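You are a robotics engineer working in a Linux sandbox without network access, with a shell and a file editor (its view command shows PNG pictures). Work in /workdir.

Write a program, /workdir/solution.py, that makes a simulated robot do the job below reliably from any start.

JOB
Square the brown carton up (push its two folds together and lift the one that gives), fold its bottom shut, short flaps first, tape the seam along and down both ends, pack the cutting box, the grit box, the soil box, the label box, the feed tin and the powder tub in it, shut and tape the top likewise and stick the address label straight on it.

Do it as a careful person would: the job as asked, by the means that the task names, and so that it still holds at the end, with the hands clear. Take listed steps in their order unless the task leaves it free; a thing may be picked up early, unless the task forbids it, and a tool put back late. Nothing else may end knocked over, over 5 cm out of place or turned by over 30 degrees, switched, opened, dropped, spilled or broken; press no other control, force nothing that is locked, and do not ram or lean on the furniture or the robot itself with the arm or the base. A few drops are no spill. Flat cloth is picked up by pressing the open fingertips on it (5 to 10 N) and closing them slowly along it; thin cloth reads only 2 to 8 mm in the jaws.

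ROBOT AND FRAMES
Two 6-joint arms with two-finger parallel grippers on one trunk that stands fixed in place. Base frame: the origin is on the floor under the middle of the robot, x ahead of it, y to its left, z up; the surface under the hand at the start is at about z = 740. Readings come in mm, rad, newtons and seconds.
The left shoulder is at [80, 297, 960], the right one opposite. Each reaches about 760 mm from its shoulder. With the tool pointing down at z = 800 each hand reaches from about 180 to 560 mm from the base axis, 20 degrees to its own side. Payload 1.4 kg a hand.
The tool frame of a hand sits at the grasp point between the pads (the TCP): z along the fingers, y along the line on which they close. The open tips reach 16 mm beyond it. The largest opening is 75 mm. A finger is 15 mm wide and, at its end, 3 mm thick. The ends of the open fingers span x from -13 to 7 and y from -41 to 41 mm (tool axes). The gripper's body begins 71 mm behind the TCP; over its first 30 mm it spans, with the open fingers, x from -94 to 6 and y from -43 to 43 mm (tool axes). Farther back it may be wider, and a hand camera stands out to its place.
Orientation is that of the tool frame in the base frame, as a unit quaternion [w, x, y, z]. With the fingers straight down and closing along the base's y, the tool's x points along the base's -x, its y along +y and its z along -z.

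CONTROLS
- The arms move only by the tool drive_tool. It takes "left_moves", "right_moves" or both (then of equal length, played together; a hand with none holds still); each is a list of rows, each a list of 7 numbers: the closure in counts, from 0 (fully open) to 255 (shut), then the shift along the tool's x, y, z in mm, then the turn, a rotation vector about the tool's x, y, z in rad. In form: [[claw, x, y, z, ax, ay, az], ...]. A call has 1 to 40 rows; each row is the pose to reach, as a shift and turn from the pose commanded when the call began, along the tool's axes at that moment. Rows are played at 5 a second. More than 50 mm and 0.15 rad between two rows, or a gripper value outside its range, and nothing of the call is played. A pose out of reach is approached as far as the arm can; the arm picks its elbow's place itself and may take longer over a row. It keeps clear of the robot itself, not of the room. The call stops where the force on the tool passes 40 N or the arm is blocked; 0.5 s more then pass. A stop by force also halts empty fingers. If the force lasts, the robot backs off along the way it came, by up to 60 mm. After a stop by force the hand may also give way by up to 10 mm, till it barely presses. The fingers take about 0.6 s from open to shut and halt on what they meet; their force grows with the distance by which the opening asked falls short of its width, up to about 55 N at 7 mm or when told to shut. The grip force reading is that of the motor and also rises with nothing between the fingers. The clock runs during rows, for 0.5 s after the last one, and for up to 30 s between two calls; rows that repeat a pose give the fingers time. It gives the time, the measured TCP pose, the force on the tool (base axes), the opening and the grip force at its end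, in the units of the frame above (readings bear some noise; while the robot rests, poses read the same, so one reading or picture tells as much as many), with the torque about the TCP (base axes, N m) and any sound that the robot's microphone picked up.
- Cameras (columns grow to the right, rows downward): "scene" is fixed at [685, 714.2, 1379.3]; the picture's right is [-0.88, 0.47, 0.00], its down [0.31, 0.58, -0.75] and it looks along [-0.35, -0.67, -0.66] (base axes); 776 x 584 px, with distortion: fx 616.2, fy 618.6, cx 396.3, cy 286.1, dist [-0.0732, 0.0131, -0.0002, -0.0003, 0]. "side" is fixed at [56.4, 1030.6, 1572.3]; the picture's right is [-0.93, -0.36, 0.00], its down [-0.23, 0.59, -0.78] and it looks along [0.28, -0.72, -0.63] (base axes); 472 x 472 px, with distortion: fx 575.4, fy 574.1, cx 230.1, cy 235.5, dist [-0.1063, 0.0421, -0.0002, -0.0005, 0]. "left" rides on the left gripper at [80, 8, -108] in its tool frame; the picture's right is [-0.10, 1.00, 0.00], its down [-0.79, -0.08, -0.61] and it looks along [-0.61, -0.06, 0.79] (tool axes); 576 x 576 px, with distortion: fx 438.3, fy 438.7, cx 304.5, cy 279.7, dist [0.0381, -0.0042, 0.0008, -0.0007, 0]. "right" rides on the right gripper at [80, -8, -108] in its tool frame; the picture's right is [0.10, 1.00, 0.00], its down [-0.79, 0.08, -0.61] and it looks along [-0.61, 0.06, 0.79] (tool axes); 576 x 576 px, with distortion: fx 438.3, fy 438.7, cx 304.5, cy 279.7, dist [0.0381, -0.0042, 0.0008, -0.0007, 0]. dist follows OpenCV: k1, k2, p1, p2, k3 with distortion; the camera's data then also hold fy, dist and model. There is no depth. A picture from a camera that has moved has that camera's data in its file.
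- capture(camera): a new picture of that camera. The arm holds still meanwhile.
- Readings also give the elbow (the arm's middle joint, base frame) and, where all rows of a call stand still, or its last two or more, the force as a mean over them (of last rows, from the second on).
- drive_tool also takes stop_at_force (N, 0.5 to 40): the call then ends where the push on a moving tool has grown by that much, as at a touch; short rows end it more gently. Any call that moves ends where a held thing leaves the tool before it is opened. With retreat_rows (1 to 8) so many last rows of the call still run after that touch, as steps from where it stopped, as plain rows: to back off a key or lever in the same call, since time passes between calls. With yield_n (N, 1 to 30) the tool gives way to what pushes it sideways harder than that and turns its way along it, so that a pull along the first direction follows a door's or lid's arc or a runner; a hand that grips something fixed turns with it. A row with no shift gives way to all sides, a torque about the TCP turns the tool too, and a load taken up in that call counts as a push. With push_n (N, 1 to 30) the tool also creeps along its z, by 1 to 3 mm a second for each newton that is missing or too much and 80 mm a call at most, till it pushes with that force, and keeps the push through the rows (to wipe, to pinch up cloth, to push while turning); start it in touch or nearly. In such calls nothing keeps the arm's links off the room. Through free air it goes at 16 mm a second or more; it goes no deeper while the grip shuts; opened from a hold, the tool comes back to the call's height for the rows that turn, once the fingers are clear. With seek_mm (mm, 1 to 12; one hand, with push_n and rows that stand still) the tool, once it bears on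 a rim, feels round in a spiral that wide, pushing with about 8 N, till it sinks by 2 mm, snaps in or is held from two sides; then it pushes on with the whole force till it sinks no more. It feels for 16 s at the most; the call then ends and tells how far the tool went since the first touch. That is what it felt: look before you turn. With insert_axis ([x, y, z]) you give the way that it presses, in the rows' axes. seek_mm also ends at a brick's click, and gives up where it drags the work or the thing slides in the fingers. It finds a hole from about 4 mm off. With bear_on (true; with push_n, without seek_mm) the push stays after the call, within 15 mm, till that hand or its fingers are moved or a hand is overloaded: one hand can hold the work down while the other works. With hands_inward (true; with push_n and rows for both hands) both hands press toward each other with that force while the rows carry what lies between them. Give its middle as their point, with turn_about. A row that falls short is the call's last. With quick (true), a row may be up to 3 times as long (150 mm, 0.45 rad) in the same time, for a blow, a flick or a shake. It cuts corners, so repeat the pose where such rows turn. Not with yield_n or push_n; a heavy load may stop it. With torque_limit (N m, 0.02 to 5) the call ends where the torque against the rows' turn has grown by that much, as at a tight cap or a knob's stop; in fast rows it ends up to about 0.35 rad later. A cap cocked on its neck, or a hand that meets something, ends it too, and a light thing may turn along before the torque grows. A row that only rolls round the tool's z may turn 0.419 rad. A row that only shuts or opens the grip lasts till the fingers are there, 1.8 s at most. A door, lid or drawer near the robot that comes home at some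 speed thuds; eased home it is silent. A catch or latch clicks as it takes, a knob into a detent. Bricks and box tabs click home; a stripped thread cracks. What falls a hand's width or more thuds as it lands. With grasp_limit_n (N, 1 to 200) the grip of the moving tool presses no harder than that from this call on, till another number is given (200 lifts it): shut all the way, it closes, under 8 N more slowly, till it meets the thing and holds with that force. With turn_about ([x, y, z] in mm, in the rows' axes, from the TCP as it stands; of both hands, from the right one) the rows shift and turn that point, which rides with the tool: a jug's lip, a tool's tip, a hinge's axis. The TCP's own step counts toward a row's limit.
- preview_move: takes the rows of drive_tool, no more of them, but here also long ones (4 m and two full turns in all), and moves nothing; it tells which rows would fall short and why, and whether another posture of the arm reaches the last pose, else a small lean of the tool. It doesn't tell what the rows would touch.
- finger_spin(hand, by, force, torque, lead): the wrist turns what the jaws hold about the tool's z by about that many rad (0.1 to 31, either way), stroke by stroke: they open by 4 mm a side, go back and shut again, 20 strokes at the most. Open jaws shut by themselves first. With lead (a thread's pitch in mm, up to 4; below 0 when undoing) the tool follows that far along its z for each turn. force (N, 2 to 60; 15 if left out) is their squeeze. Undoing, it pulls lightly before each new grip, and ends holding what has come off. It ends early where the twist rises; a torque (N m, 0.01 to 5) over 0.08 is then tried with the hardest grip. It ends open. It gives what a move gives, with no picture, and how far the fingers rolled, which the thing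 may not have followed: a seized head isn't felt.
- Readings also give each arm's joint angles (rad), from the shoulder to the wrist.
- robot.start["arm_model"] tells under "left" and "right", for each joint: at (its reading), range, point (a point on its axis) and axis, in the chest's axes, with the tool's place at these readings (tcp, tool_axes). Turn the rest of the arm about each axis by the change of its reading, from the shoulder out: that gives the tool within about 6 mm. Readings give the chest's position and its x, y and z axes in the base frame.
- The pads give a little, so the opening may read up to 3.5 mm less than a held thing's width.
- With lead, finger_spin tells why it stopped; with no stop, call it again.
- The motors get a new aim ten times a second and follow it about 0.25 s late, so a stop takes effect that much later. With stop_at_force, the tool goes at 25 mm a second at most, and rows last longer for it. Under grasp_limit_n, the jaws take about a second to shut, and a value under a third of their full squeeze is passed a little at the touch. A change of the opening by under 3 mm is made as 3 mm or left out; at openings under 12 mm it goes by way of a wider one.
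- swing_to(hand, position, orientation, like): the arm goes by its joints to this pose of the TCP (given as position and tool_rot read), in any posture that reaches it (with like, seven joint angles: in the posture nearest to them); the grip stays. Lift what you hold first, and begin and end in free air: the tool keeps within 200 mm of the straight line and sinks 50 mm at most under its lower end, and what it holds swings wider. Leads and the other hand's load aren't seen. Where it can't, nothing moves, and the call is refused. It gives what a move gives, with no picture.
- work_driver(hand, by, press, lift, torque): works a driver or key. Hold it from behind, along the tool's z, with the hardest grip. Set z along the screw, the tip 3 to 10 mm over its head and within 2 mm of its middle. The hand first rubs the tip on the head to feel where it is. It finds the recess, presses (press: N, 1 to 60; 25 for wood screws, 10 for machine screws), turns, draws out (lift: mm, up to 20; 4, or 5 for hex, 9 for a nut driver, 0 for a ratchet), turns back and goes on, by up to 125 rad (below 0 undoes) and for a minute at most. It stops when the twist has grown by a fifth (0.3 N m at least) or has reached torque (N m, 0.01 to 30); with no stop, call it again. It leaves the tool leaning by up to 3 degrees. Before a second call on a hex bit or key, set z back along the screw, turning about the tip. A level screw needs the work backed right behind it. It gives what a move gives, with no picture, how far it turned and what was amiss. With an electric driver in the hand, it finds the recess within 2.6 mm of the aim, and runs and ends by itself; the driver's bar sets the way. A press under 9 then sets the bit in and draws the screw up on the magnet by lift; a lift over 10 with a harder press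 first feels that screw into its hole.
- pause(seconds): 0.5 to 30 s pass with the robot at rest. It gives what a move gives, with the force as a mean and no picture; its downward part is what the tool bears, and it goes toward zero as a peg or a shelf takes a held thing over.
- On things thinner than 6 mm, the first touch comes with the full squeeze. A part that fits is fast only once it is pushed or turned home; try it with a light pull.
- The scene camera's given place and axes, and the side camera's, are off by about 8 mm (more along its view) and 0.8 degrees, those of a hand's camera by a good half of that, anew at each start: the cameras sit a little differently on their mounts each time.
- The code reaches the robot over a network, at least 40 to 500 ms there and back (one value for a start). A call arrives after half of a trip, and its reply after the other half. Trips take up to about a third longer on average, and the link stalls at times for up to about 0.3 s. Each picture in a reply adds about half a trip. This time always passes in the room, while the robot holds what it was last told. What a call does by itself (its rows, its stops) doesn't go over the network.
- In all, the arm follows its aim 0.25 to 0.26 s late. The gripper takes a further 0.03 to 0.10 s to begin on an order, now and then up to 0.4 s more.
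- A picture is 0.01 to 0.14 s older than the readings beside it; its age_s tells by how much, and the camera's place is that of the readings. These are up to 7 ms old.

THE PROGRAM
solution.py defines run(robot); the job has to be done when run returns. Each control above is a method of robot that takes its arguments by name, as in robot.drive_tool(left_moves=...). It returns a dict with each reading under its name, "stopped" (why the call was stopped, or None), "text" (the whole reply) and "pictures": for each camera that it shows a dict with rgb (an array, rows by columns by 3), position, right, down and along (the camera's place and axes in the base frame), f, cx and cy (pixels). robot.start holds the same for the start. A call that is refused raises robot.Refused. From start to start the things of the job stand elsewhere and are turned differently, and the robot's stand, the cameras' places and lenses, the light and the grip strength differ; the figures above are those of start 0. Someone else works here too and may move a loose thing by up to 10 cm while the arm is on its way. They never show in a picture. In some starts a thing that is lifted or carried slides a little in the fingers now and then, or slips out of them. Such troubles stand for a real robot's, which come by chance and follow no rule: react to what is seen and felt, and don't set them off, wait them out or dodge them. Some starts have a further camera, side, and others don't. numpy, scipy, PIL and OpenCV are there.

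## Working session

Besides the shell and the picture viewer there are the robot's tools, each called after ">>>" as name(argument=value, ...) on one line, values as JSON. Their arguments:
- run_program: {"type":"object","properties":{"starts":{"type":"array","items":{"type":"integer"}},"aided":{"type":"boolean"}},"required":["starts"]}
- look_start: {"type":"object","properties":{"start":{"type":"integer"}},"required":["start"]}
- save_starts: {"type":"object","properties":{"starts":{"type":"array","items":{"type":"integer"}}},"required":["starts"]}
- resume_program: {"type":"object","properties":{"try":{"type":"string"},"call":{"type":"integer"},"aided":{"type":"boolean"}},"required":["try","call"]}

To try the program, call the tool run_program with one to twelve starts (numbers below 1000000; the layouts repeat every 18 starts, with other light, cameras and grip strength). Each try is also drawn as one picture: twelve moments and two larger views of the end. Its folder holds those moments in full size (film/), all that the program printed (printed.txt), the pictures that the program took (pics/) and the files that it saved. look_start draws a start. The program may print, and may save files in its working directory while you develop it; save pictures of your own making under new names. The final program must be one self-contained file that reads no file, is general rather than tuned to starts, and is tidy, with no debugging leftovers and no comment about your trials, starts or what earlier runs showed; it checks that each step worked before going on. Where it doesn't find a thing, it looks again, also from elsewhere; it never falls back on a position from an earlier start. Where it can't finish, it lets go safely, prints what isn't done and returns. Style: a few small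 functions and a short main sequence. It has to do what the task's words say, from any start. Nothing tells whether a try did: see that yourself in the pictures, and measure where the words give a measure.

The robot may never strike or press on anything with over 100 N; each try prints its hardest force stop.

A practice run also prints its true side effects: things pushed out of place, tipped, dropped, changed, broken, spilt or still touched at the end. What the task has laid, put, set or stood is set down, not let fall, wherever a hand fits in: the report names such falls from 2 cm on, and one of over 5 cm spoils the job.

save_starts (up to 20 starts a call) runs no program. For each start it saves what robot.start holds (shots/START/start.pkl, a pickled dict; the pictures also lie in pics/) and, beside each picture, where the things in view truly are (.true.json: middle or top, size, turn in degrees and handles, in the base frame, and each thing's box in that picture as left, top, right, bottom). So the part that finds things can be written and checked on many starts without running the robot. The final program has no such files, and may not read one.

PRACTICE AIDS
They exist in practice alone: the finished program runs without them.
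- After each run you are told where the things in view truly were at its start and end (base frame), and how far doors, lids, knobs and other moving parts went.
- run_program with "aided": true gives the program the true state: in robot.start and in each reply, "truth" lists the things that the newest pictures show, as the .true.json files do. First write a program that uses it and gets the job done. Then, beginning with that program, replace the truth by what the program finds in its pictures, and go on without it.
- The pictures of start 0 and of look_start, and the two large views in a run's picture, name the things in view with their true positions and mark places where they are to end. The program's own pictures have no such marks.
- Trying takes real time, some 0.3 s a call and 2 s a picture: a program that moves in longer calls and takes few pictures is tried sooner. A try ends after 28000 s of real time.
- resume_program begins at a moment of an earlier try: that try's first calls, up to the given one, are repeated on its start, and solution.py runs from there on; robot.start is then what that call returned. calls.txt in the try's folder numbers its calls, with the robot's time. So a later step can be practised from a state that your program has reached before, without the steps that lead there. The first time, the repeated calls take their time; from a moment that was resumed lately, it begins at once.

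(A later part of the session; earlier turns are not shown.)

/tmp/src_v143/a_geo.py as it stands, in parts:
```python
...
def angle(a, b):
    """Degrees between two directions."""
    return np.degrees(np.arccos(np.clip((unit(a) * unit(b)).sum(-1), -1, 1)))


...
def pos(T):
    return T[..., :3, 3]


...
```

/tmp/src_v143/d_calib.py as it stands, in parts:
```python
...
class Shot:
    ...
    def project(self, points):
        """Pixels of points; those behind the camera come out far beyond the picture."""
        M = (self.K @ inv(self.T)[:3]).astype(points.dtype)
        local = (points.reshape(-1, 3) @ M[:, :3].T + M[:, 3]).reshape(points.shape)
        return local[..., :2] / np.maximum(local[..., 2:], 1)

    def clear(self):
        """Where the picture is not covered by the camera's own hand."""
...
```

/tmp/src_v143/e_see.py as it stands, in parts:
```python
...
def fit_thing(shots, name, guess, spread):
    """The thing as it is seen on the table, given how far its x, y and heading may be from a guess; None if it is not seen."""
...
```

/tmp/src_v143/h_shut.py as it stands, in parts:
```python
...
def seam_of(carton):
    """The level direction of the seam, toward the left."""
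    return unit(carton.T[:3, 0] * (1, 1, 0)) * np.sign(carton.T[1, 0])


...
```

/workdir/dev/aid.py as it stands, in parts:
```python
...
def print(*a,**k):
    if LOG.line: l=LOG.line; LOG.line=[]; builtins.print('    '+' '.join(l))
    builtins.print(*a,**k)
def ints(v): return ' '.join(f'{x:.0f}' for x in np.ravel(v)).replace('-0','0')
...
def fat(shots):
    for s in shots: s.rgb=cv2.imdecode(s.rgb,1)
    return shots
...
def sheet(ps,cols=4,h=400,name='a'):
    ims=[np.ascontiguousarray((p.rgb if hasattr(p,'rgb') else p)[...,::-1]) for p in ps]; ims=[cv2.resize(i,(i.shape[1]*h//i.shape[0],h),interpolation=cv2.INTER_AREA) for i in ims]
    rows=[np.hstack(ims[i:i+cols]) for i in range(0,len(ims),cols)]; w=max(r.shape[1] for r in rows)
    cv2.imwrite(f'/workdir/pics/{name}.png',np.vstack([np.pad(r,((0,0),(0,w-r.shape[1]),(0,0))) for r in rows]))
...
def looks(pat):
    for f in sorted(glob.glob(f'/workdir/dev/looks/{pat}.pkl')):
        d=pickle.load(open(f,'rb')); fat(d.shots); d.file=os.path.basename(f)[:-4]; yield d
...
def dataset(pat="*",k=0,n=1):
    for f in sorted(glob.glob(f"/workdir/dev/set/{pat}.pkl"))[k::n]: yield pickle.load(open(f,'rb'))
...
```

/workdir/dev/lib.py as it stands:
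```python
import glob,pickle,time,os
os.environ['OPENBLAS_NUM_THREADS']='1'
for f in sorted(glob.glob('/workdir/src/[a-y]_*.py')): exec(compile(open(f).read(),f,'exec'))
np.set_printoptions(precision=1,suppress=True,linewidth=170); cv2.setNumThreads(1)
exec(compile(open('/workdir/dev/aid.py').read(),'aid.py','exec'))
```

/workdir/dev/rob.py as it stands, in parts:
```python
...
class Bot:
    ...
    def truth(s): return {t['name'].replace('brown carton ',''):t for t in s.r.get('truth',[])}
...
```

```bash
cd /workdir; ls dev/looks | grep '^07-7001' | grep tape; cat > dev/t21.py <<'E'
from lib import *
ds=list(looks('07-7001*tape'))
d=ds[3]; print(d.file,len(d.shots),[s.name for s in d.shots])
c=d.carton; way=seam_of(c); p=pos(c.T)-(END-ROLLER)*way+(TOP-25)*Z
ims=[]
for s in d.shots:
    a=angle(pos(s.T)-p,-way); print(s.name,ints(pos(s.T)),int(a))
    im=s.rgb.copy(); q=s.project(p[None])[0]; cv2.circle(im,(int(q[0]),int(q[1])),6,(0,255,255),1)
    if s.name=='right': ims.append(im)
sheet(ims,cols=3,h=400)
E
cd dev; python3 t21.py; cat ../src/g_turn.py; sed -n '/^def look/,/^def [a-z]*_/p' ../src/d_calib.py; grep -n "^def \|^class " ../src/d_calib.py
```

```text
07-7001_0236_tape.pkl
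07-7001_0242_tape.pkl
07-7001_0248_tape.pkl
07-7001_0254_tape.pkl
07-7001_0316_tape.pkl
07-7001_0322_tape.pkl
07-7001_0328_tape.pkl
07-7001_0334_tape.pkl
07-7001_0391_tape.pkl
07-7001_0397_tape.pkl
07-7001_0403_tape.pkl
07-7001_0409_tape.pkl
07-7001_0254_tape 17 ['left', 'right', 'scene', 'side', 'right', 'left', 'right', 'scene', 'side', 'left', 'right', 'scene', 'side', 'left', 'right', 'scene', 'side']
left 230 116 1266 137
right 223 -260 1260 110
scene 694 530 1595 106
side 158 143 1795 117
right 510 -269 1139 75
left 230 116 1266 137
right 226 -260 1261 110
scene 694 530 1595 106
side 158 143 1795 117
left 184 61 1268 137
right 101 -166 1210 128
scene 694 530 1595 106
side 158 143 1795 117
left 353 189 1265 130
right 253 -357 1209 100
scene 694 530 1595 106
side 158 143 1795 117

# ---------------------------------------------------------------- turning the carton between both hands

def work_spot(scene, room):
    """A level frame, y along the seam, where the carton stands free and the hands reach it well."""
    spots = A(list(itertools.product(range(372, 443, 10), range(-100, 1, 10), range(130, 147, 4))), float)
    frames = pose(spots * (1, 1, 0), turn(Z, spots[:, 2] - 90))
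    cost = norm((spots - (412, -60, 138)) / (15, 25, 5)) ** 2 + crowding(frames, rim(A([90, 125])), room, 35) / 3
    cost += crowding(frames, [(a, b, 0) for a in (-25, 25) for b in (-160, 150)], room, 22) / 3
    return frames[(cost + (np.maximum(0, 95 - scene.on_table(pos(frames))) / 8) ** 2).argmin()]


def somersault(carton, place, degrees):
    """Stages from a carton on the table to one turned head over heels that stands at a place (a level frame, y along the seam)."""
    stages = [carton]
    level = pose(pos(carton.T), axes(Z, np.cross(carton.T[:3, 0] * np.sign(carton.T[1, 0]), Z)))
    own = ori(level).T @ ori(carton.T)
    parts = np.linspace(0, 1, int(abs(degrees) / 22) + 1)
    for part, lift in [(p, 28) for p in parts] + [(1, -1)]:
        frame = between(level, place, part)
        now = carton.but(T=pose(pos(frame) * (1, 1, 0), ori(frame) @ turn(Y, part * degrees) @ own))
        lowest = min(b.T[2, 3] - np.abs(b.T[2, :3]) @ b.half for b in now.panels())
        stages.append(now.but(T=moved(now.T, (TABLE + lift - lowest) * Z)))
    return stages


def level_frame(carton):
    """The frame on the table under the carton whose y runs along the seam."""
    return pose(pos(carton.T) * (1, 1, 0), axes(Z, np.cross(seam_of(carton), Z)))


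def end_paths(rig, frames, room):
    """Paths and directions for shut fingertips that bear with one outer edge on the end walls, on the y axis of each frame."""
    paths, ways = {}, {}
    for arm in rig.arms:
        ways[arm] = -arm.side * frames[:, :3, 1]
        places = pos(frames) - (LENGTH / 2 + CARD) * ways[arm]
        liking = [pointing(w, 40) + (np.maximum(0, .6 - np.abs(ORIENTATIONS[:, :, 1] @ w)) / .04) ** 2 for w in ways[arm]]
        stages = [(p, 10 * w, room + [box(T, (380, LENGTH + 2 * CARD, 380))], like) for p, w, T, like in zip(places, ways[arm], frames, liking)]
        paths[arm] = fingertip_path(rig, arm, stages, 8)
    return paths, ways


def carry(rig, carton, place, room, plan, squeeze, degrees=0):
    """Takes the carton between the fingertips of both hands to a place, turning it about its seam on the way.

    The plan's rows are the part of the way, the fingertips' place across the seam and their height.
    """
    plan = A(plan, float)
    frames = between(level_frame(carton), place, plan[:, 0])
    paths, ways = end_paths(rig, frames @ pose(plan[:, 1:2] * X + (TABLE + plan[:, 2:]) * Z), room)
    forces = {arm: squeeze * way for arm, way in ways.items()}
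    for arm, path in paths.items():
        arm.width, arm.point = 0, TIP
        rig.travel(arm, moved(path[0], -22 * ways[arm][0]), room + carton.panels())
    rig.move({arm: moved(path[0], -7 * ways[arm][0]) for arm, path in paths.items()}, speed=50)
    rig.settle(*rig.arms, within=1.5, tries=2)
    rig.move(at_stage(paths, [0, 0]), {arm: [0 * Z, f[0]] for arm, f in forces.items()}, speed=30, rest=2)
    lead = dict.fromkeys(paths, 0)
    for i, frame in list(enumerate(frames))[1:]:
        rig.move({arm: moved(path[i], lead[arm]) for arm, path in paths.items()}, at_stage(forces, i), speed=50)
        if sum(arm.ahead @ ways[arm][i] for arm in paths) > 25:
            break
        misses, seam = A([arm.ahead + lead[arm] for arm in paths]), frame[:3, 1]
        misses -= np.outer((misses - misses.mean(0)) @ seam, seam)
        lead = {arm: lead[arm] - .6 * miss for arm, miss in zip(paths, misses)}
    rig.move({arm: [moved(arm.aim, -4 * ways[arm][-1]), moved(arm.aim, 25 * (Z - ways[arm][-1]))] for arm in paths}, dict.fromkeys(paths, 0 * Z), speed=60)
    T = place @ inv(frames[0]) @ carton.T
    return resting(carton.but(T=pose(pos(T), turn(place[:3, 1], degrees) @ ori(T))))


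def stand_up(rig, carton, place, room):
    """Pinches the upper flap at its left edge, with the right hand as a stop across from it, and stands the tube on end."""
    left, right = rig.arms
    stages = somersault(carton, place, 90)
    k = 1 if carton.T[2, 1] > 0 else 3
    F = carton.flap(k)
    side = np.sign(F[1, 1])
    choices = A(list(itertools.product((50, 58, 66), range(-20, 21, 10), (0, 6, 12))), float)
    tilts = np.r_[1, np.linspace(1, 0, len(stages) - 2), 0]
    paths = A([c.flap(k) @ pose(side * (LENGTH / 2 - 11) * Y + choices[:, :1] * Z, turn(X, side * choices[:, 1])
                                @ turn(Z, -side * tilt * choices[:, 2]) @ axes(-side * Y, -Z)) for c, tilt in zip(stages, tilts)])
    costs = A([rig.strain(left, T, room, width=26, partner=False, point=np.zeros(3)) for T in (*paths, paths[0] @ pose(-35 * Z))])
    best = (costs.max(0) + norm((choices - (66, 0, 0)) / (16, 20, 9)) ** 2).argmin()
    path, way = paths[:, best], -side * F[:3, 1]
    note('cost', 'pinch', costs[:, best].max())  # DEV
    edge, bulge = apply(F, (-12, -side * (LENGTH / 2 + 2), 55)), (-way @ ORIENTATIONS @ SHANK.T).max(1)
    stop = fingertip_path(rig, right, [(edge, -5 * way, room + carton.panels(), pointing(-Z, 20) + (np.maximum(0, bulge - 8) / 2) ** 2)])[0]
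    left.width, left.point, right.width, right.point = 26, np.zeros(3), 0, TIP
    rig.travel(right, moved(stop, 35 * way), room + carton.panels())
    rig.travel(left, moved(path[0], -45 * way), room + carton.panels())
    rig.move({left: moved(path[0], -38 * way), right: moved(stop, 4 * way)}, speed=40)
    rig.settle(left, right, within=1.5, tries=2)
    rig.move({left: path[0], right: stop}, {left: 5 * way, right: -5 * way}, speed=35)
    rig.grip(left, 0)
    rig.move({left: path[0], right: moved(stop, 50 * way + 20 * Z)}, {left: 0 * Z, right: 0 * Z})
    park(rig, right, room + carton.panels())
    left.weight, left.centre = 1.3, apply(inv(path[0]), pos(carton.T))
    for i in range(1, len(stages) - 1):
        rig.move({left: path[i]}, speed=100)
    left.weight = 0
    rig.move({left: path[-1]}, speed=40, rest=2)
    rig.grip(left, 26)
    rig.move({left: moved(path[-1], -45 * path[-1][:3, 2])}, speed=60)
    return resting(stages[-1].folded({upper_flaps(stages[-1])[0][0]: 16}))


def bring(rig, scene, within, spot=None):
    """Slides the standing carton until it is near enough to a spot, its own if none is given."""
    spot = scene.spot if spot is None else spot
    for _ in range(3):
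        now, height = level_frame(scene.carton), min(scene.carton.T[2, 3] - TABLE + 15, 115)
        if norm(pos(now) - pos(spot)) < within and apart(ori(now), ori(spot)) < within / 3:
            return
        plan = [(part, 0, height) for part in (0, .5, .9, 1, 1)]
        see_carton(rig, scene, [carry(rig, scene.carton, spot, scene.room(), plan, 9 if scene.packed else 6)], corner=10)


def stand_on_end(rig, scene):
    if scene.carton.corner < 84:
        square_up(rig, scene)
    standing = stand_up(rig, scene.carton, scene.spot @ pose(14 * Y), scene.room())
    if see_carton(rig, scene, [standing, scene.carton], corner=8, flaps=12).T[2, 2] < .5:
        raise Failed('the carton still lies on its side')


# Lifted by its near side, the carton swings on to the far one; lifted low by its open end, it swings on to its bottom.
LAYING_OVER = (0, -62, 141), (.4, -54, 168), (.8, -40, 195), (1, -25, 216), (1, -20, 216), (1, -12, 182), (1, 5, 150)
RIGHTING = (0, -43, 52), (.3, -43, 76), (.7, -38, 98), (1, -32, 110), (1, -30, 100), (1, -30, 90)


def tape_on_top(shots, carton):
    top = level_frame(carton) @ pose((TABLE + HEIGHT + FLAP) * Z)
    return fit(shots, lambda n: [outline('tape', top @ flat_pose(n, 0), (48, LENGTH), 6)], (0, 0, 0), (15, 0, 5), (1, 1, .5), (7, 4))[1] > .15


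def see_turned(rig, scene, expected):
    """Finds the carton with its bottom taped; if it stands, the tape tells which end is up."""
    carton = see_carton(rig, scene, expected, flaps=10)
    if abs(carton.T[2, 2]) > .5 and tape_on_top(scene.shots, carton) != (carton.T[2, 2] > 0):
        other_way = resting(carton.but(T=pose(pos(carton.T), turn(seam_of(carton), 180.) @ ori(carton.T)), flaps=expected[0].flaps))
        carton = fit_carton(scene.shots, [other_way], 20, 5, flaps=10) or other_way
    scene.carton = resting(carton.folded(dict.fromkeys(range(4), 90)))


def turn_over(rig, scene):
    for attempt in range(5):
        carton = scene.carton
        if carton.T[2, 2] < -.5:
            return
        plan, squeeze = (LAYING_OVER, 9) if carton.T[2, 2] > .5 else (RIGHTING, 8 - attempt)
        see_turned(rig, scene, [carry(rig, carton, scene.spot, scene.room(), plan, squeeze, 90), carton])
    raise Failed('the carton does not come upright')
def look_alikes(s, t):
    gaps = np.sqrt(np.maximum(2 - 2 * s.looks @ t.looks.T, 0))
    best, two = gaps.argmin(1), np.partition(gaps, 1, axis=1)
    mine = np.flatnonzero((gaps.argmin(0)[best] == np.arange(len(best))) & (two[:, 0] < np.minimum(.8 * two[:, 1], .5)))
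    return mine, best[mine]


def tracks(shots, matches, tolerance):
    """Features seen in three or more shots, as arrays of shot, feature and ray."""
    firsts, pairs = np.cumsum([0] + [len(s.spots) for s in shots]), []
    for (i, j), (a, b) in matches.items():
        if len(a) < 8:
            continue
        s, t = shots[i], shots[j]
        ways = np.vstack([s.spots[a] @ ori(s.T).T, t.spots[b] @ ori(t.T).T])
        origins, groups = np.repeat([pos(s.T), pos(t.T)], len(a), 0), np.tile(np.arange(len(a)), 2)
        points = cross_rays(origins, ways, groups)
        good = (angle(points[groups] - origins, ways).reshape(2, -1).max(0) < tolerance)
        good &= (points[:, 2] > 600) & (points[:, 0] > 150) & (np.abs(points).max(1) < 1300)
        a, b = a[good], b[good]
        if tolerance > 1:
            agreed = cv2.findEssentialMat(s.spots[a, :2], t.spots[b, :2], EYE, cv2.RANSAC, .999, .002)[1] if len(a) > 14 else None
            if agreed is None or agreed.sum() < 15:
                continue
            a, b = a[agreed[:, 0] > 0], b[agreed[:, 0] > 0]
        pairs.append(np.c_[firsts[i] + a, firsts[j] + b])
    if not pairs:
        raise Failed('the cameras find nothing to go by')
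    pairs = np.vstack(pairs)
    graph = sparse.coo_matrix((np.ones(len(pairs)), pairs.T), shape=(firsts[-1],) * 2)
    group, shot = sparse.csgraph.connected_components(graph, directed=False)[1], np.repeat(np.arange(len(shots)), np.diff(firsts))
    sizes = np.bincount(group)
    good = ((sizes >= 3) & (np.bincount(np.unique(np.c_[group, shot], axis=0)[:, 0]) == sizes))[group]
    return shot[good], np.unique(group[good], return_inverse=True)[1], np.vstack([s.spots for s in shots])[good]


ARM_DOUBT = np.r_[np.radians([1.5, 1.5, 1.5, 3, 3, 3]), [7] * 3, [3.5] * 3, [.007] * 3]
DOUBT = np.r_[ARM_DOUBT, ARM_DOUBT, np.tile([10] * 3 + [.014] * 3, 2)]
SLOTS = {'left': slice(0, 15), 'right': slice(15, 30), 'scene': slice(30, 36), 'side': slice(36, 42)}


LEVELS = TABLE + A([0, 12, 24, 38, 40, 75])     # the table, the flat carton, the boxes' tops, the label
LEVEL_DOUBT = A([1.5, 3, 1.2, 1.2, 1.2, 1.5])


def levels_of(points):
def look(rig, arm, target, distance, boxes, bearing):
    """A picture of the target from a hand's camera, taken as nearly as may be along the bearing."""
    ways = A(list(itertools.product(range(-120, 121, 15), range(35, 86, 10), range(0, 360, 15))), float)
    ways = ways[np.abs(ways[:, 0] - bearing) <= 75]
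    R = turn(Z, ways[:, 0]) @ turn(Y, ways[:, 1]) @ axes(X, -Y) @ turn(Z, ways[:, 2])
    poses = pose(target - distance * R[:, :, 2], R @ turn(X, -14.)) @ inv(arm.seat)
    cost = 3 * rig.strain(arm, poses, boxes, point=3 * BEYOND) + norm((ways[:, :2] - (bearing, 55)) / (25, 15)) ** 2
    rig.travel(arm, poses[(cost + apart(ori(poses), ori(arm.aim)) / 90).argmin()], boxes, speed=260, rest=1)
    return rig.shoot(arm.hand)
5:def nudge(x):
9:class Shot:
49:def find_features(shots):
56:def cross_rays(origins, ways, groups):
65:def look_alikes(s, t):
72:def tracks(shots, matches, tolerance):
110:def levels_of(points):
124:def adjust(shots, errors, seen, scales, level=False):
167:def calibrate(rig, shots):
186:def rest_pose(arm):
190:def park(rig, arm, boxes):
195:def survey(rig):
207:def look(rig, arm, target, distance, boxes, bearing):
```

View /workdir/pics/a.png

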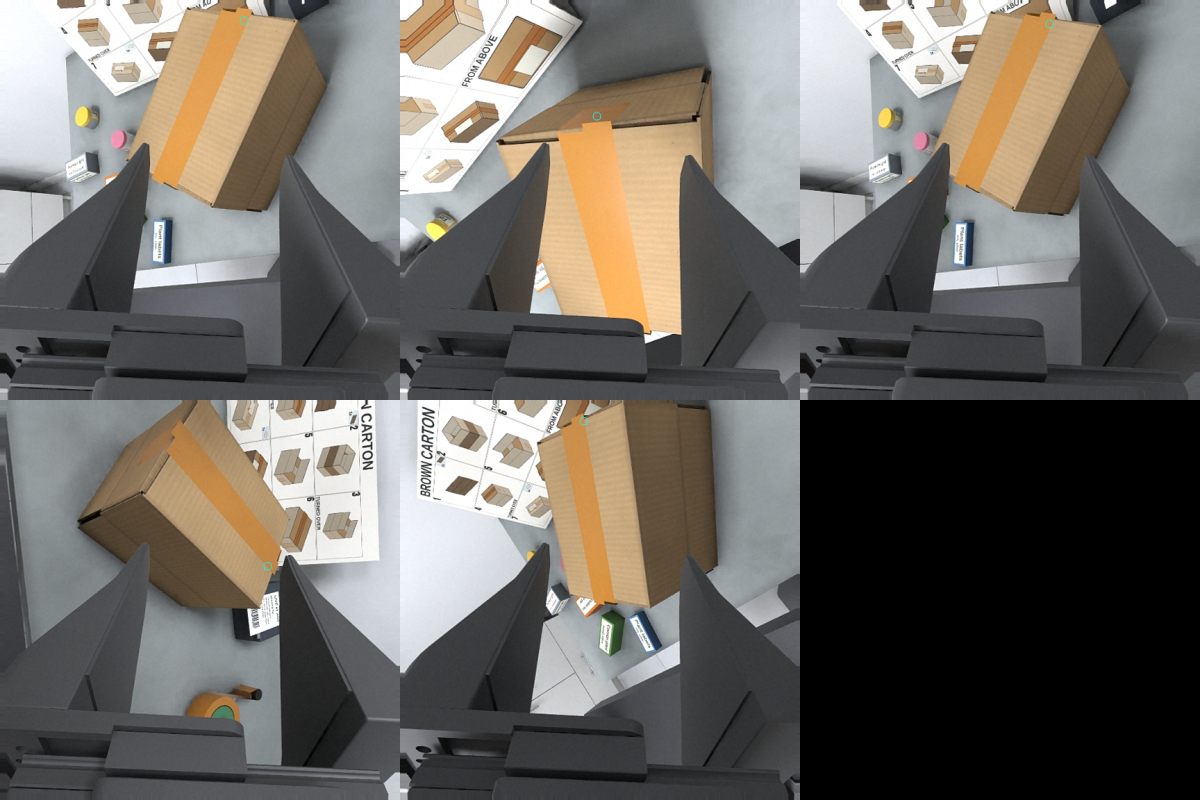

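View /workdir/runs/143_start17/film.png

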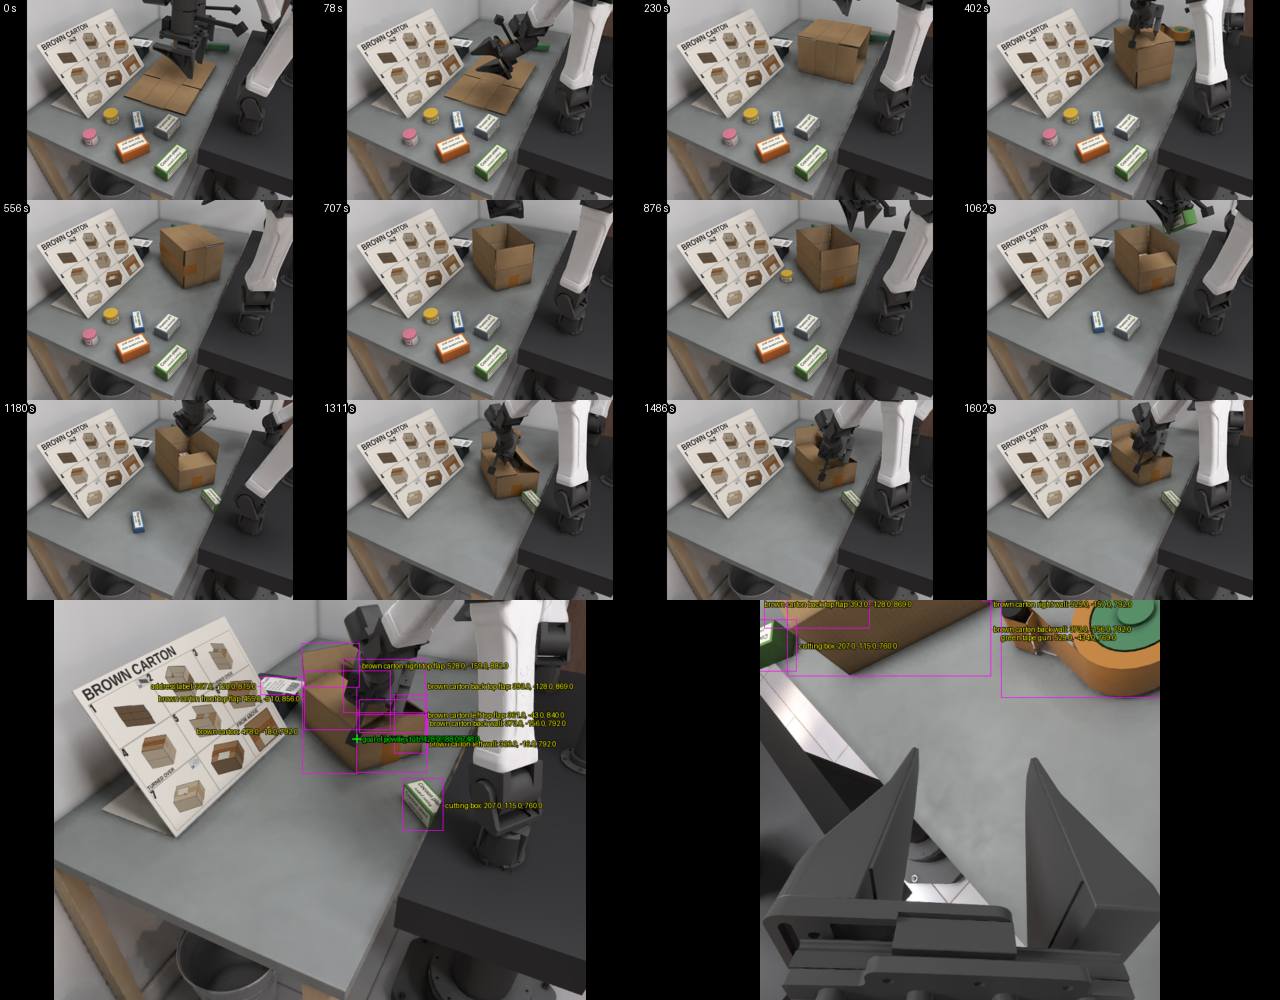

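```bash
cd /workdir; f=$(grep -l '=== 17-' /tmp/logs143/*); sed -n '1,22p' $f | cut -c1-900; sed -n '222,236p' runs/143_start17/calls.txt | cut -c1-200; ls runs/143_start17/pics | sed -n '60,110p' | tr '\n' ' '
```

```text
  c61 at 409 10 h90 k2 | guess 21 -125 0 r0 | seen 0 0 0 r0 k0 q90/26
    [align scene 4 5 0 5 -4 7 50] [align side -1 0 5 1 0 4 42] [board -4 32 0 66]
=== 17-677 cams ['scene', 'side'] y828 worst 2 near 200
0 make_room @62
    gun:0(0) [tape gu 64 e3 1 1 q42/1] [tape gu 79 e4 1 2 q24/3]
1 square_up @80
    c86
  c95 at 375 -122 h91 k2 | guess 4 -8 -1 r6 | seen 0 0 -1 r0 k0 q80/4
    tip:4 [ahead 2 3] [ahead 34 -2] [ahead 62 5] [ahead 88 0] [ahead 100 0] c125(373 -147 h90 k88)
2 stand_on_end @126
  c149 at 402 -67 h138 k88 f[1 1 13 1 0 0 0 0] | guess -11 16 0 r0 | seen 1 1 0 r0 k2 f[-1 1 2 1] q79/4
3 fold_in @150
    tip:4 tip:7 tip:4 tip:7 c170(399 -63 h138 k88 f95 1 95 1)
4 seal @171
  c188 at 407 -70 h138 k92 f[92 90 94 90 0 0 0 0] | guess -8 7 0 r0 | seen 1 -2 0 r0 k2 f[-2 0 -4 0] q53/3
    [gun 2 -2 -6 0 60] [gun 1 0 0 0 77] [wall 1] roll:40(136 -57 48) roll:2(-60 0 78) [wall 0 8 rip] <227 snap> <229 thud> <229 stopped in row 37 (right hand): the held thing left the tool>
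Trouble: something slipped out of the right hand
    <232 the right forearm leant on something, up to 19 N> <232 stopped in row 16 (right hand): the arm was blocked> [tape gu 236 e-34 -20 -68 q7/3] [tape gu 240 e-25 -22 -56 q8/6] <241 the right forearm leant on something, up to 34 N> <241 stopped in row 8 (right hand): the arm was blocked> [tape gu 245 e-52 -13 80 q7/9]
Trouble: the tape gun is not seen
    c253(407 -70 h138 k92 f91 90 94 90) [tape 99 99 99 99 99 99 99 99]
5 turn_over @256
    tip:9 c276 tip:8 tip:4 <277 left hand the arm would meet the robot's body> <280 left hand the arm would meet the robot's body> <283 left hand the arm would meet the robot's body>
222 445.6 s drive_tool
223 447.2 s drive_tool
224 448.5 s drive_tool
225 451.2 s drive_tool
226 452.5 s drive_tool
227 455.5 s drive_tool
228 459.9 s drive_tool
229 468.1 s drive_tool
230 469.0 s swing_to
231 470.5 s drive_tool
232 474.2 s drive_tool
233 475.1 s swing_to
234 475.3 s capture
235 475.6 s capture
236 475.8 s capture
068_side.png 071_left.json 071_left.png 073_right.json 073_right.png 074_scene.json 074_scene.png 075_side.json 075_side.png 079_right.json 079_right.png 094_right.json 094_right.png 095_scene.json 095_scene.png 096_side.json 096_side.png 099_left.json 099_left.png 101_right.json 101_right.png 102_scene.json 102_scene.png 103_side.json 103_side.png 109_left.json 109_left.png 111_right.json 111_right.png 112_scene.json 112_scene.png 113_side.json 113_side.png 144_left.json 144_left.png 146_right.json 146_right.png 147_scene.json 147_scene.png 148_side.json 148_side.png 171_left.json 171_left.png 173_right.json 173_right.png 174_scene.json 174_scene.png 175_side.json 175_side.png 194_left.json 194_left.png 
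```

```bash
cd /workdir; ls runs/143_start17/pics | grep png | awk -F_ '$1>190 && $1<275' | tr '\n' ' '; cat > dev/t21.py <<'E'
from lib import *
ds=list(looks('17-677_02[34]*thing'))
d=ds[-1]; print(d.file,[(s.name,ints(pos(s.T))) for s in d.shots]); print(d.true)
sheet([d.shots[i] for i in (0,1,2,3,6)]+[cv2.imread('/workdir/runs/143_start17/pics/000_side.png')[...,::-1]],cols=3,h=420)
E
cd dev; python3 t21.py; grep -n "BODY" ../src/a_geo.py; sed -n '/^def rest_pose/,/^def look(/p' ../src/d_calib.py
```

```text
194_left.png 196_right.png 197_scene.png 198_side.png 216_right.png 217_scene.png 218_side.png 221_right.png 227_right.png 231_right.png 268_right.png 269_scene.png 270_side.png 272_right.png 273_scene.png 274_side.png 17-677_0245_thing [('right', '262 -558 1070'), ('scene', '71 822 1321'), ('side', '621 -337 1574'), ('right', '177 -442 1061'), ('scene', '71 822 1321'), ('side', '621 -337 1574'), ('right', '300 -561 1097'), ('scene', '71 822 1321'), ('side', '621 -337 1574')]
[[  -0.8   -0.6    0.   520.5]
 [   0.6   -0.8    0.  -434.8]
 [   0.     0.     1.   769. ]
 [   0.     0.     0.     1. ]]
223:BODY = [box(pose(middle), size) for middle, size in (((0, 0, 890), (300, 860, 60)), ((0, 0, 800), (336, 500, 100)), ((0, 0, 1250), (120, 100, 700)),
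def rest_pose(arm):
    return links(arm.hand, np.radians([12 * arm.side, -35, 112, 70, 0, 0]))[-1]


def park(rig, arm, boxes):
    if norm(pos(arm.aim) - pos(rest_pose(arm))) > 1:
        rig.travel(arm, rest_pose(arm), boxes, speed=260)


def survey(rig):
    """Pictures of the table from all cameras, with the hands in many postures well above it."""
    unknown, shots = [box(pose((450, 0, 790)), (900, 1600, 140)), box(pose((780, 0, 900)), (400, 1600, 400))], []
    park(rig, rig.left, unknown)
    for arm in (rig.right, rig.left):
        for q in np.radians(SURVEY[arm.hand]):
            rig.travel(arm, links(arm.hand, q)[-1], unknown, speed=260, rest=1)
            shots.append(rig.shoot(arm.hand))
        park(rig, arm, unknown)
    return shots + [rig.shoot(name) for name in rig.fixed]


def look(rig, arm, target, distance, boxes, bearing):
```

View /workdir/pics/a.png

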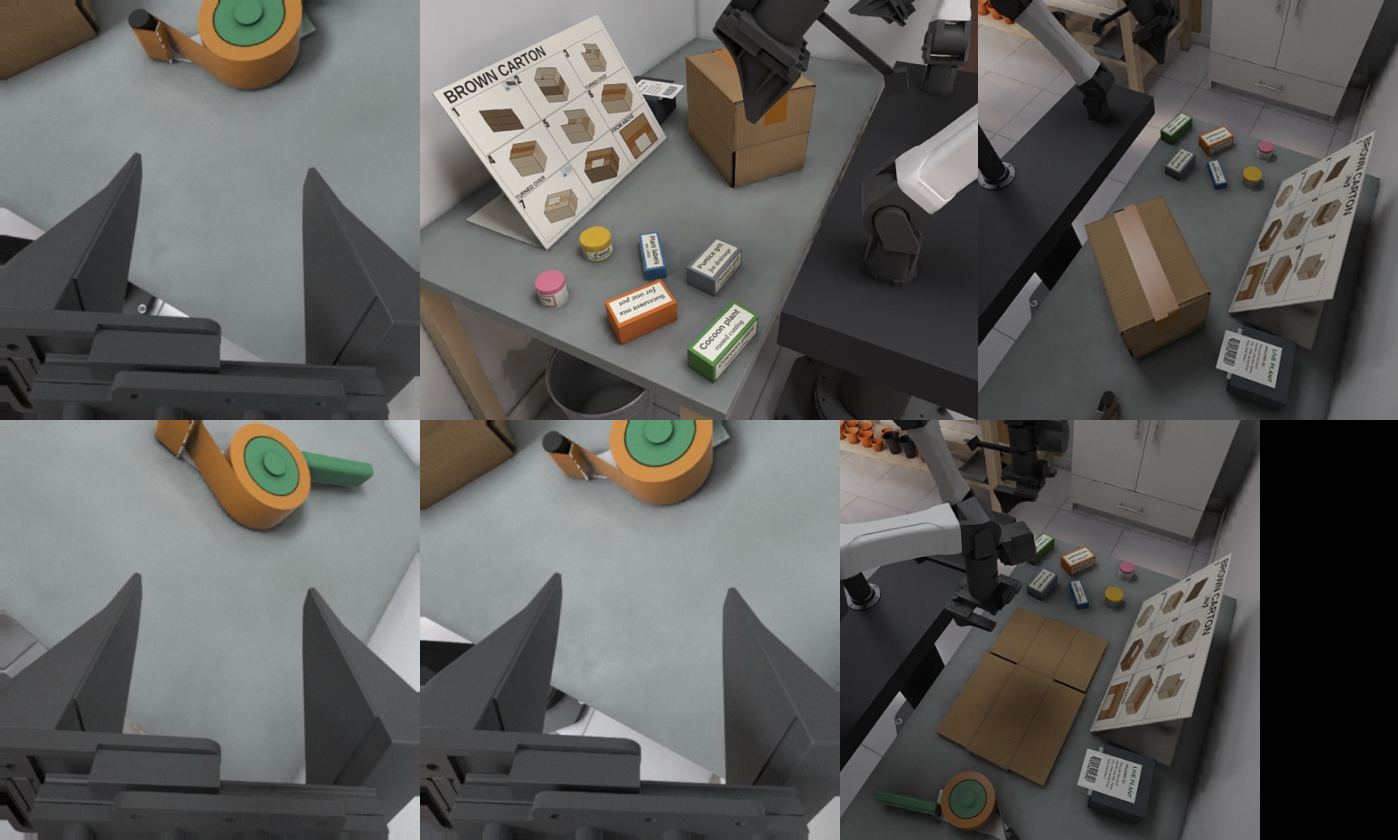

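```bash
cd /workdir; ls dev/set | head -40 | tr '\n' ' '; sed -n '1,48p' src/d_calib.py; cat > dev/t21.py <<'E'
from lib import *
d=next(dataset()); print(vars(d).keys())
E
cd dev; python3 t21.py
```

```text
00_6850.pkl 00_7086.pkl 01_1839.pkl 02_5470.pkl 03_6606.pkl 04_6170.pkl 05_2009.pkl 06_6201.pkl 07_6950.pkl 08_4921.pkl 09_3896.pkl 10_5550.pkl 11_1175.pkl 12_7615.pkl 13_1442.pkl 14_2067.pkl 15_4856.pkl 16_2026.pkl 17_5839.pkl 

# ---------------------------------------------------------------- cameras, and what they tell about the arms' errors

def nudge(x):
    return pose(x[..., :3], rot(x[..., 3:6]))


class Shot:
    """A picture, freed of distortion, with the place of its camera."""

    def __init__(self, rig, name, picture):
        self.name, self.error = name, rig.errors[name]
        self.K = A([[picture['f'], 0, picture['cx']], [0, picture.get('fy', picture['f']), picture['cy']], [0, 0, 1]])
        maps = cv2.initUndistortRectifyMap(self.K, A(picture.get('dist', [0] * 5), float), None, self.K, picture['rgb'].shape[1::-1], cv2.CV_32F)
        self.rgb = cv2.remap(picture['rgb'], *maps, cv2.INTER_CUBIC, borderMode=cv2.BORDER_REPLICATE)
        self.seat = pose(picture['position'], np.column_stack([picture[k] for k in ('right', 'down', 'along')]))
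        if name in HANDS:
            arm = getattr(rig, name)
            self.q, self.seat, self.opening = arm.bent, inv(arm.read) @ self.seat, arm.opening
            arm.seat = self.seat
        self.T = self.place(self.error)

    def place(self, error):
        if self.name not in HANDS:
            return self.seat @ nudge(error)
        return moved(links(self.name, self.q + error[..., :6])[-1], error[..., 6:9]) @ nudge(error[..., 9:]) @ self.seat

    def rays(self, pixels):
        return np.c_[pixels, np.ones(len(pixels))] @ inv(self.K).T

    def project(self, points):
        """Pixels of points; those behind the camera come out far beyond the picture."""
        M = (self.K @ inv(self.T)[:3]).astype(points.dtype)
        local = (points.reshape(-1, 3) @ M[:, :3].T + M[:, 3]).reshape(points.shape)
        return local[..., :2] / np.maximum(local[..., 2:], 1)

    def clear(self):
        """Where the picture is not covered by the camera's own hand."""
        mask = np.full(self.rgb.shape[:2], 255, np.uint8)
        if self.name in HANDS:
            mask[450:] = 0
            for side in (-1, 1):
                finger = A([(x, side * (self.opening / 2 + y), z) for z, back, thick in FINGER for x in (back, 6) for y in (0, thick)])
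                cv2.fillConvexPoly(mask, cv2.convexHull(self.project(apply(self.T @ inv(self.seat), finger)).astype(np.int32)), 0)
        return ndimage.minimum_filter(mask, 25)


dict_keys(['shots', 'truth', 'error', 'points', 'layout'])
```

```bash
cd /workdir; cat > dev/t21.py <<'E'
from lib import *
ims=[]
xs=np.arange(1100,50,-5.); ys=np.arange(-100,-1100,-5.)
P=np.stack([*np.meshgrid(xs,ys,indexing='ij'),np.full((len(xs),len(ys)),TABLE)],-1)
for d in list(dataset())[1:]:
    shots=d.shots
    if shots[0].rgb.ndim!=3: fat(shots)
    st=[]
    for s in shots:
        px=s.project(P.astype(np.float32)); im=cv2.remap(s.rgb.astype(np.float32),px,None,cv2.INTER_LINEAR,borderValue=(np.nan,)*3); ok=cv2.remap(s.clear(),px,None,cv2.INTER_NEAREST)>0; im[~ok]=np.nan; st.append(im)
    with np.errstate(all='ignore'):
        import warnings; warnings.simplefilter('ignore'); m=np.ascontiguousarray(np.nan_to_num(np.nanmedian(st,0)).astype(np.uint8))
    for y in range(-500,-1001,-100): cv2.line(m,((-100-y)//5,0),((-100-y)//5,12 if y%500 else 30),(255,0,0))
    for x in range(200,1001,100): cv2.line(m,(0,(1100-x)//5),(12 if x%500 else 30,(1100-x)//5),(255,0,0))
    cv2.putText(m,str(d.layout),(150,200),0,.7,(255,255,0),2); ims.append(m)
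sheet(ims,cols=6,h=260)
E
cd dev; python3 t21.py
```

```text
(no output)
```

View /workdir/pics/a.png

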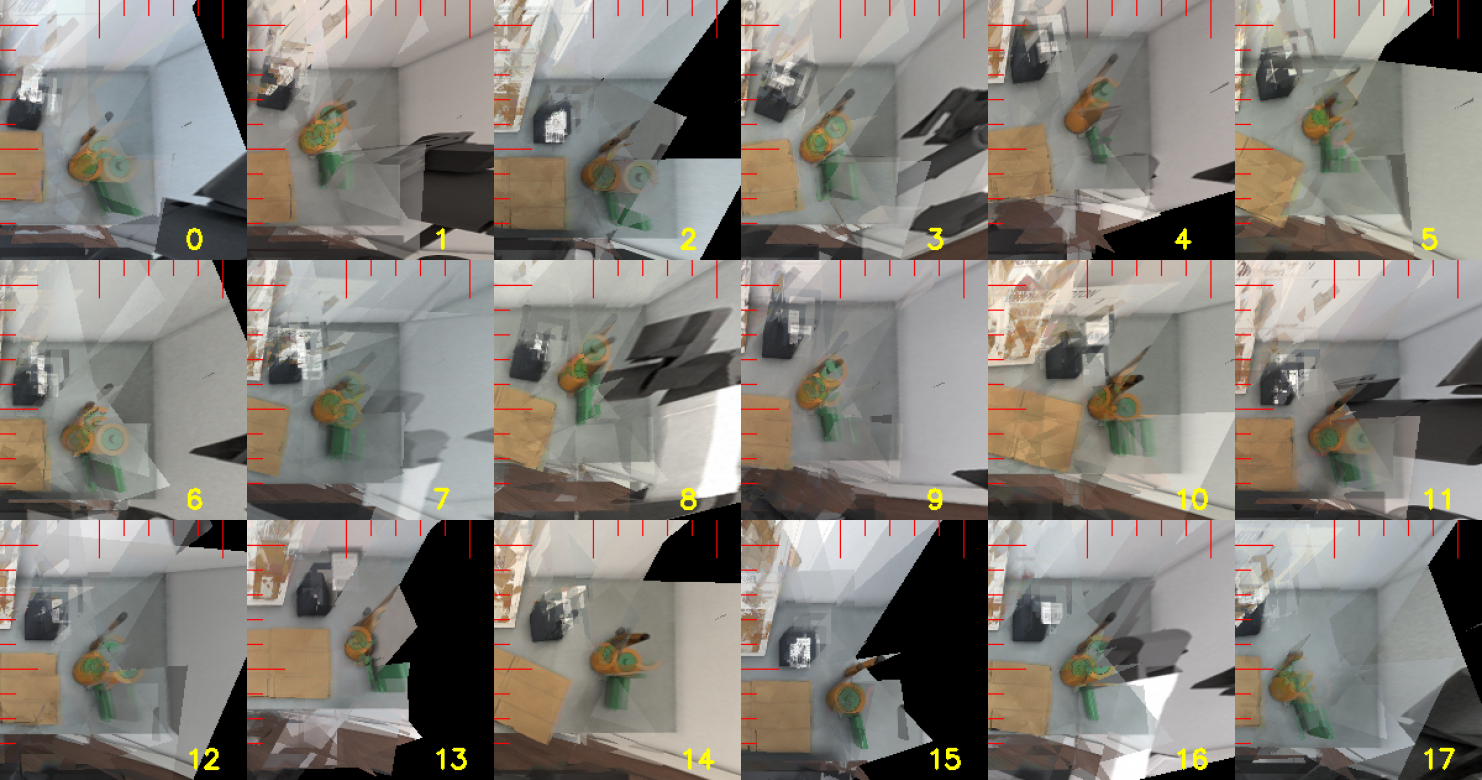

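```bash
cd /workdir; cat > dev/t21.py <<'E'
from lib import *
for d in list(dataset()):
    shots=d.shots
    if shots[0].rgb.ndim!=3: fat(shots)
    g=d.truth.get('green tape gun'); l=d.truth.get('address label')
    if g: gx,gy=g['centre'][:2]
    else:
        t=fit_thing(shots,GUN,(470,-420,5),(170,170,35)); gx,gy=pos(t.T)[:2]
    line=np.linspace(gx-150,gx+250,20)[:,None]*X+TABLE*Z
    def model(n): 
        p=line+n[:,:1,None]*Y; return [('white',p,np.broadcast_to(Y,p.shape))]
    n,q=fit(shots,model,[gy-320],[130],[1],(16,10,6))
    print(d.layout,'gun',ints([gx,gy]),'wall',ints(n),'gap',ints(gy-n),f'q{q:.2f}', 'label',l and ints(l['centre'][:2]))
E
cd dev; python3 t21.py
```

```text
0 gun 395 -446 wall -724 gap 278 q0.10 label 611 -191
0 gun 395 -446 wall -728 gap 282 q0.16 label 611 -191
1 gun 505 -372 wall -712 gap 340 q0.06 label 698 -201
2 gun 359 -511 wall -717 gap 206 q0.08 label 550 -310
3 gun 461 -401 wall -544 gap 143 q0.10 label 650 -217
4 gun 591 -486 wall -758 gap 272 q0.12 label 814 -263
5 gun 568 -433 wall -579 gap 146 q0.11 label 745 -257
6 gun 359 -411 wall -727 gap 316 q0.16 label 550 -210
7 gun 456 -420 wall -723 gap 303 q0.18 label 625 -250
8 gun 598 -423 wall -573 gap 150 q0.11 label 658 -227
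9 gun 519 -388 wall -735 gap 347 q0.17 label 736 -245
10 gun 480 -566 wall -733 gap 167 q0.11 label 654 -393
11 gun 359 -461 wall -659 gap 198 q0.06 label 550 -260
12 gun 459 -461 wall -646 gap 185 q0.07 label 650 -260
13 gun 559 -561 wall -741 gap 180 q0.04 label 750 -360
14 gun 499 -546 wall -701 gap 155 q0.14 label 646 -308
15 gun 359 -511 wall -678 gap 167 q0.03 label 550 -310
16 gun 459 -461 wall -704 gap 243 q0.12 label 650 -260
17 gun 398 -306 wall -679 gap 373 q0.18 label 667 -128
```

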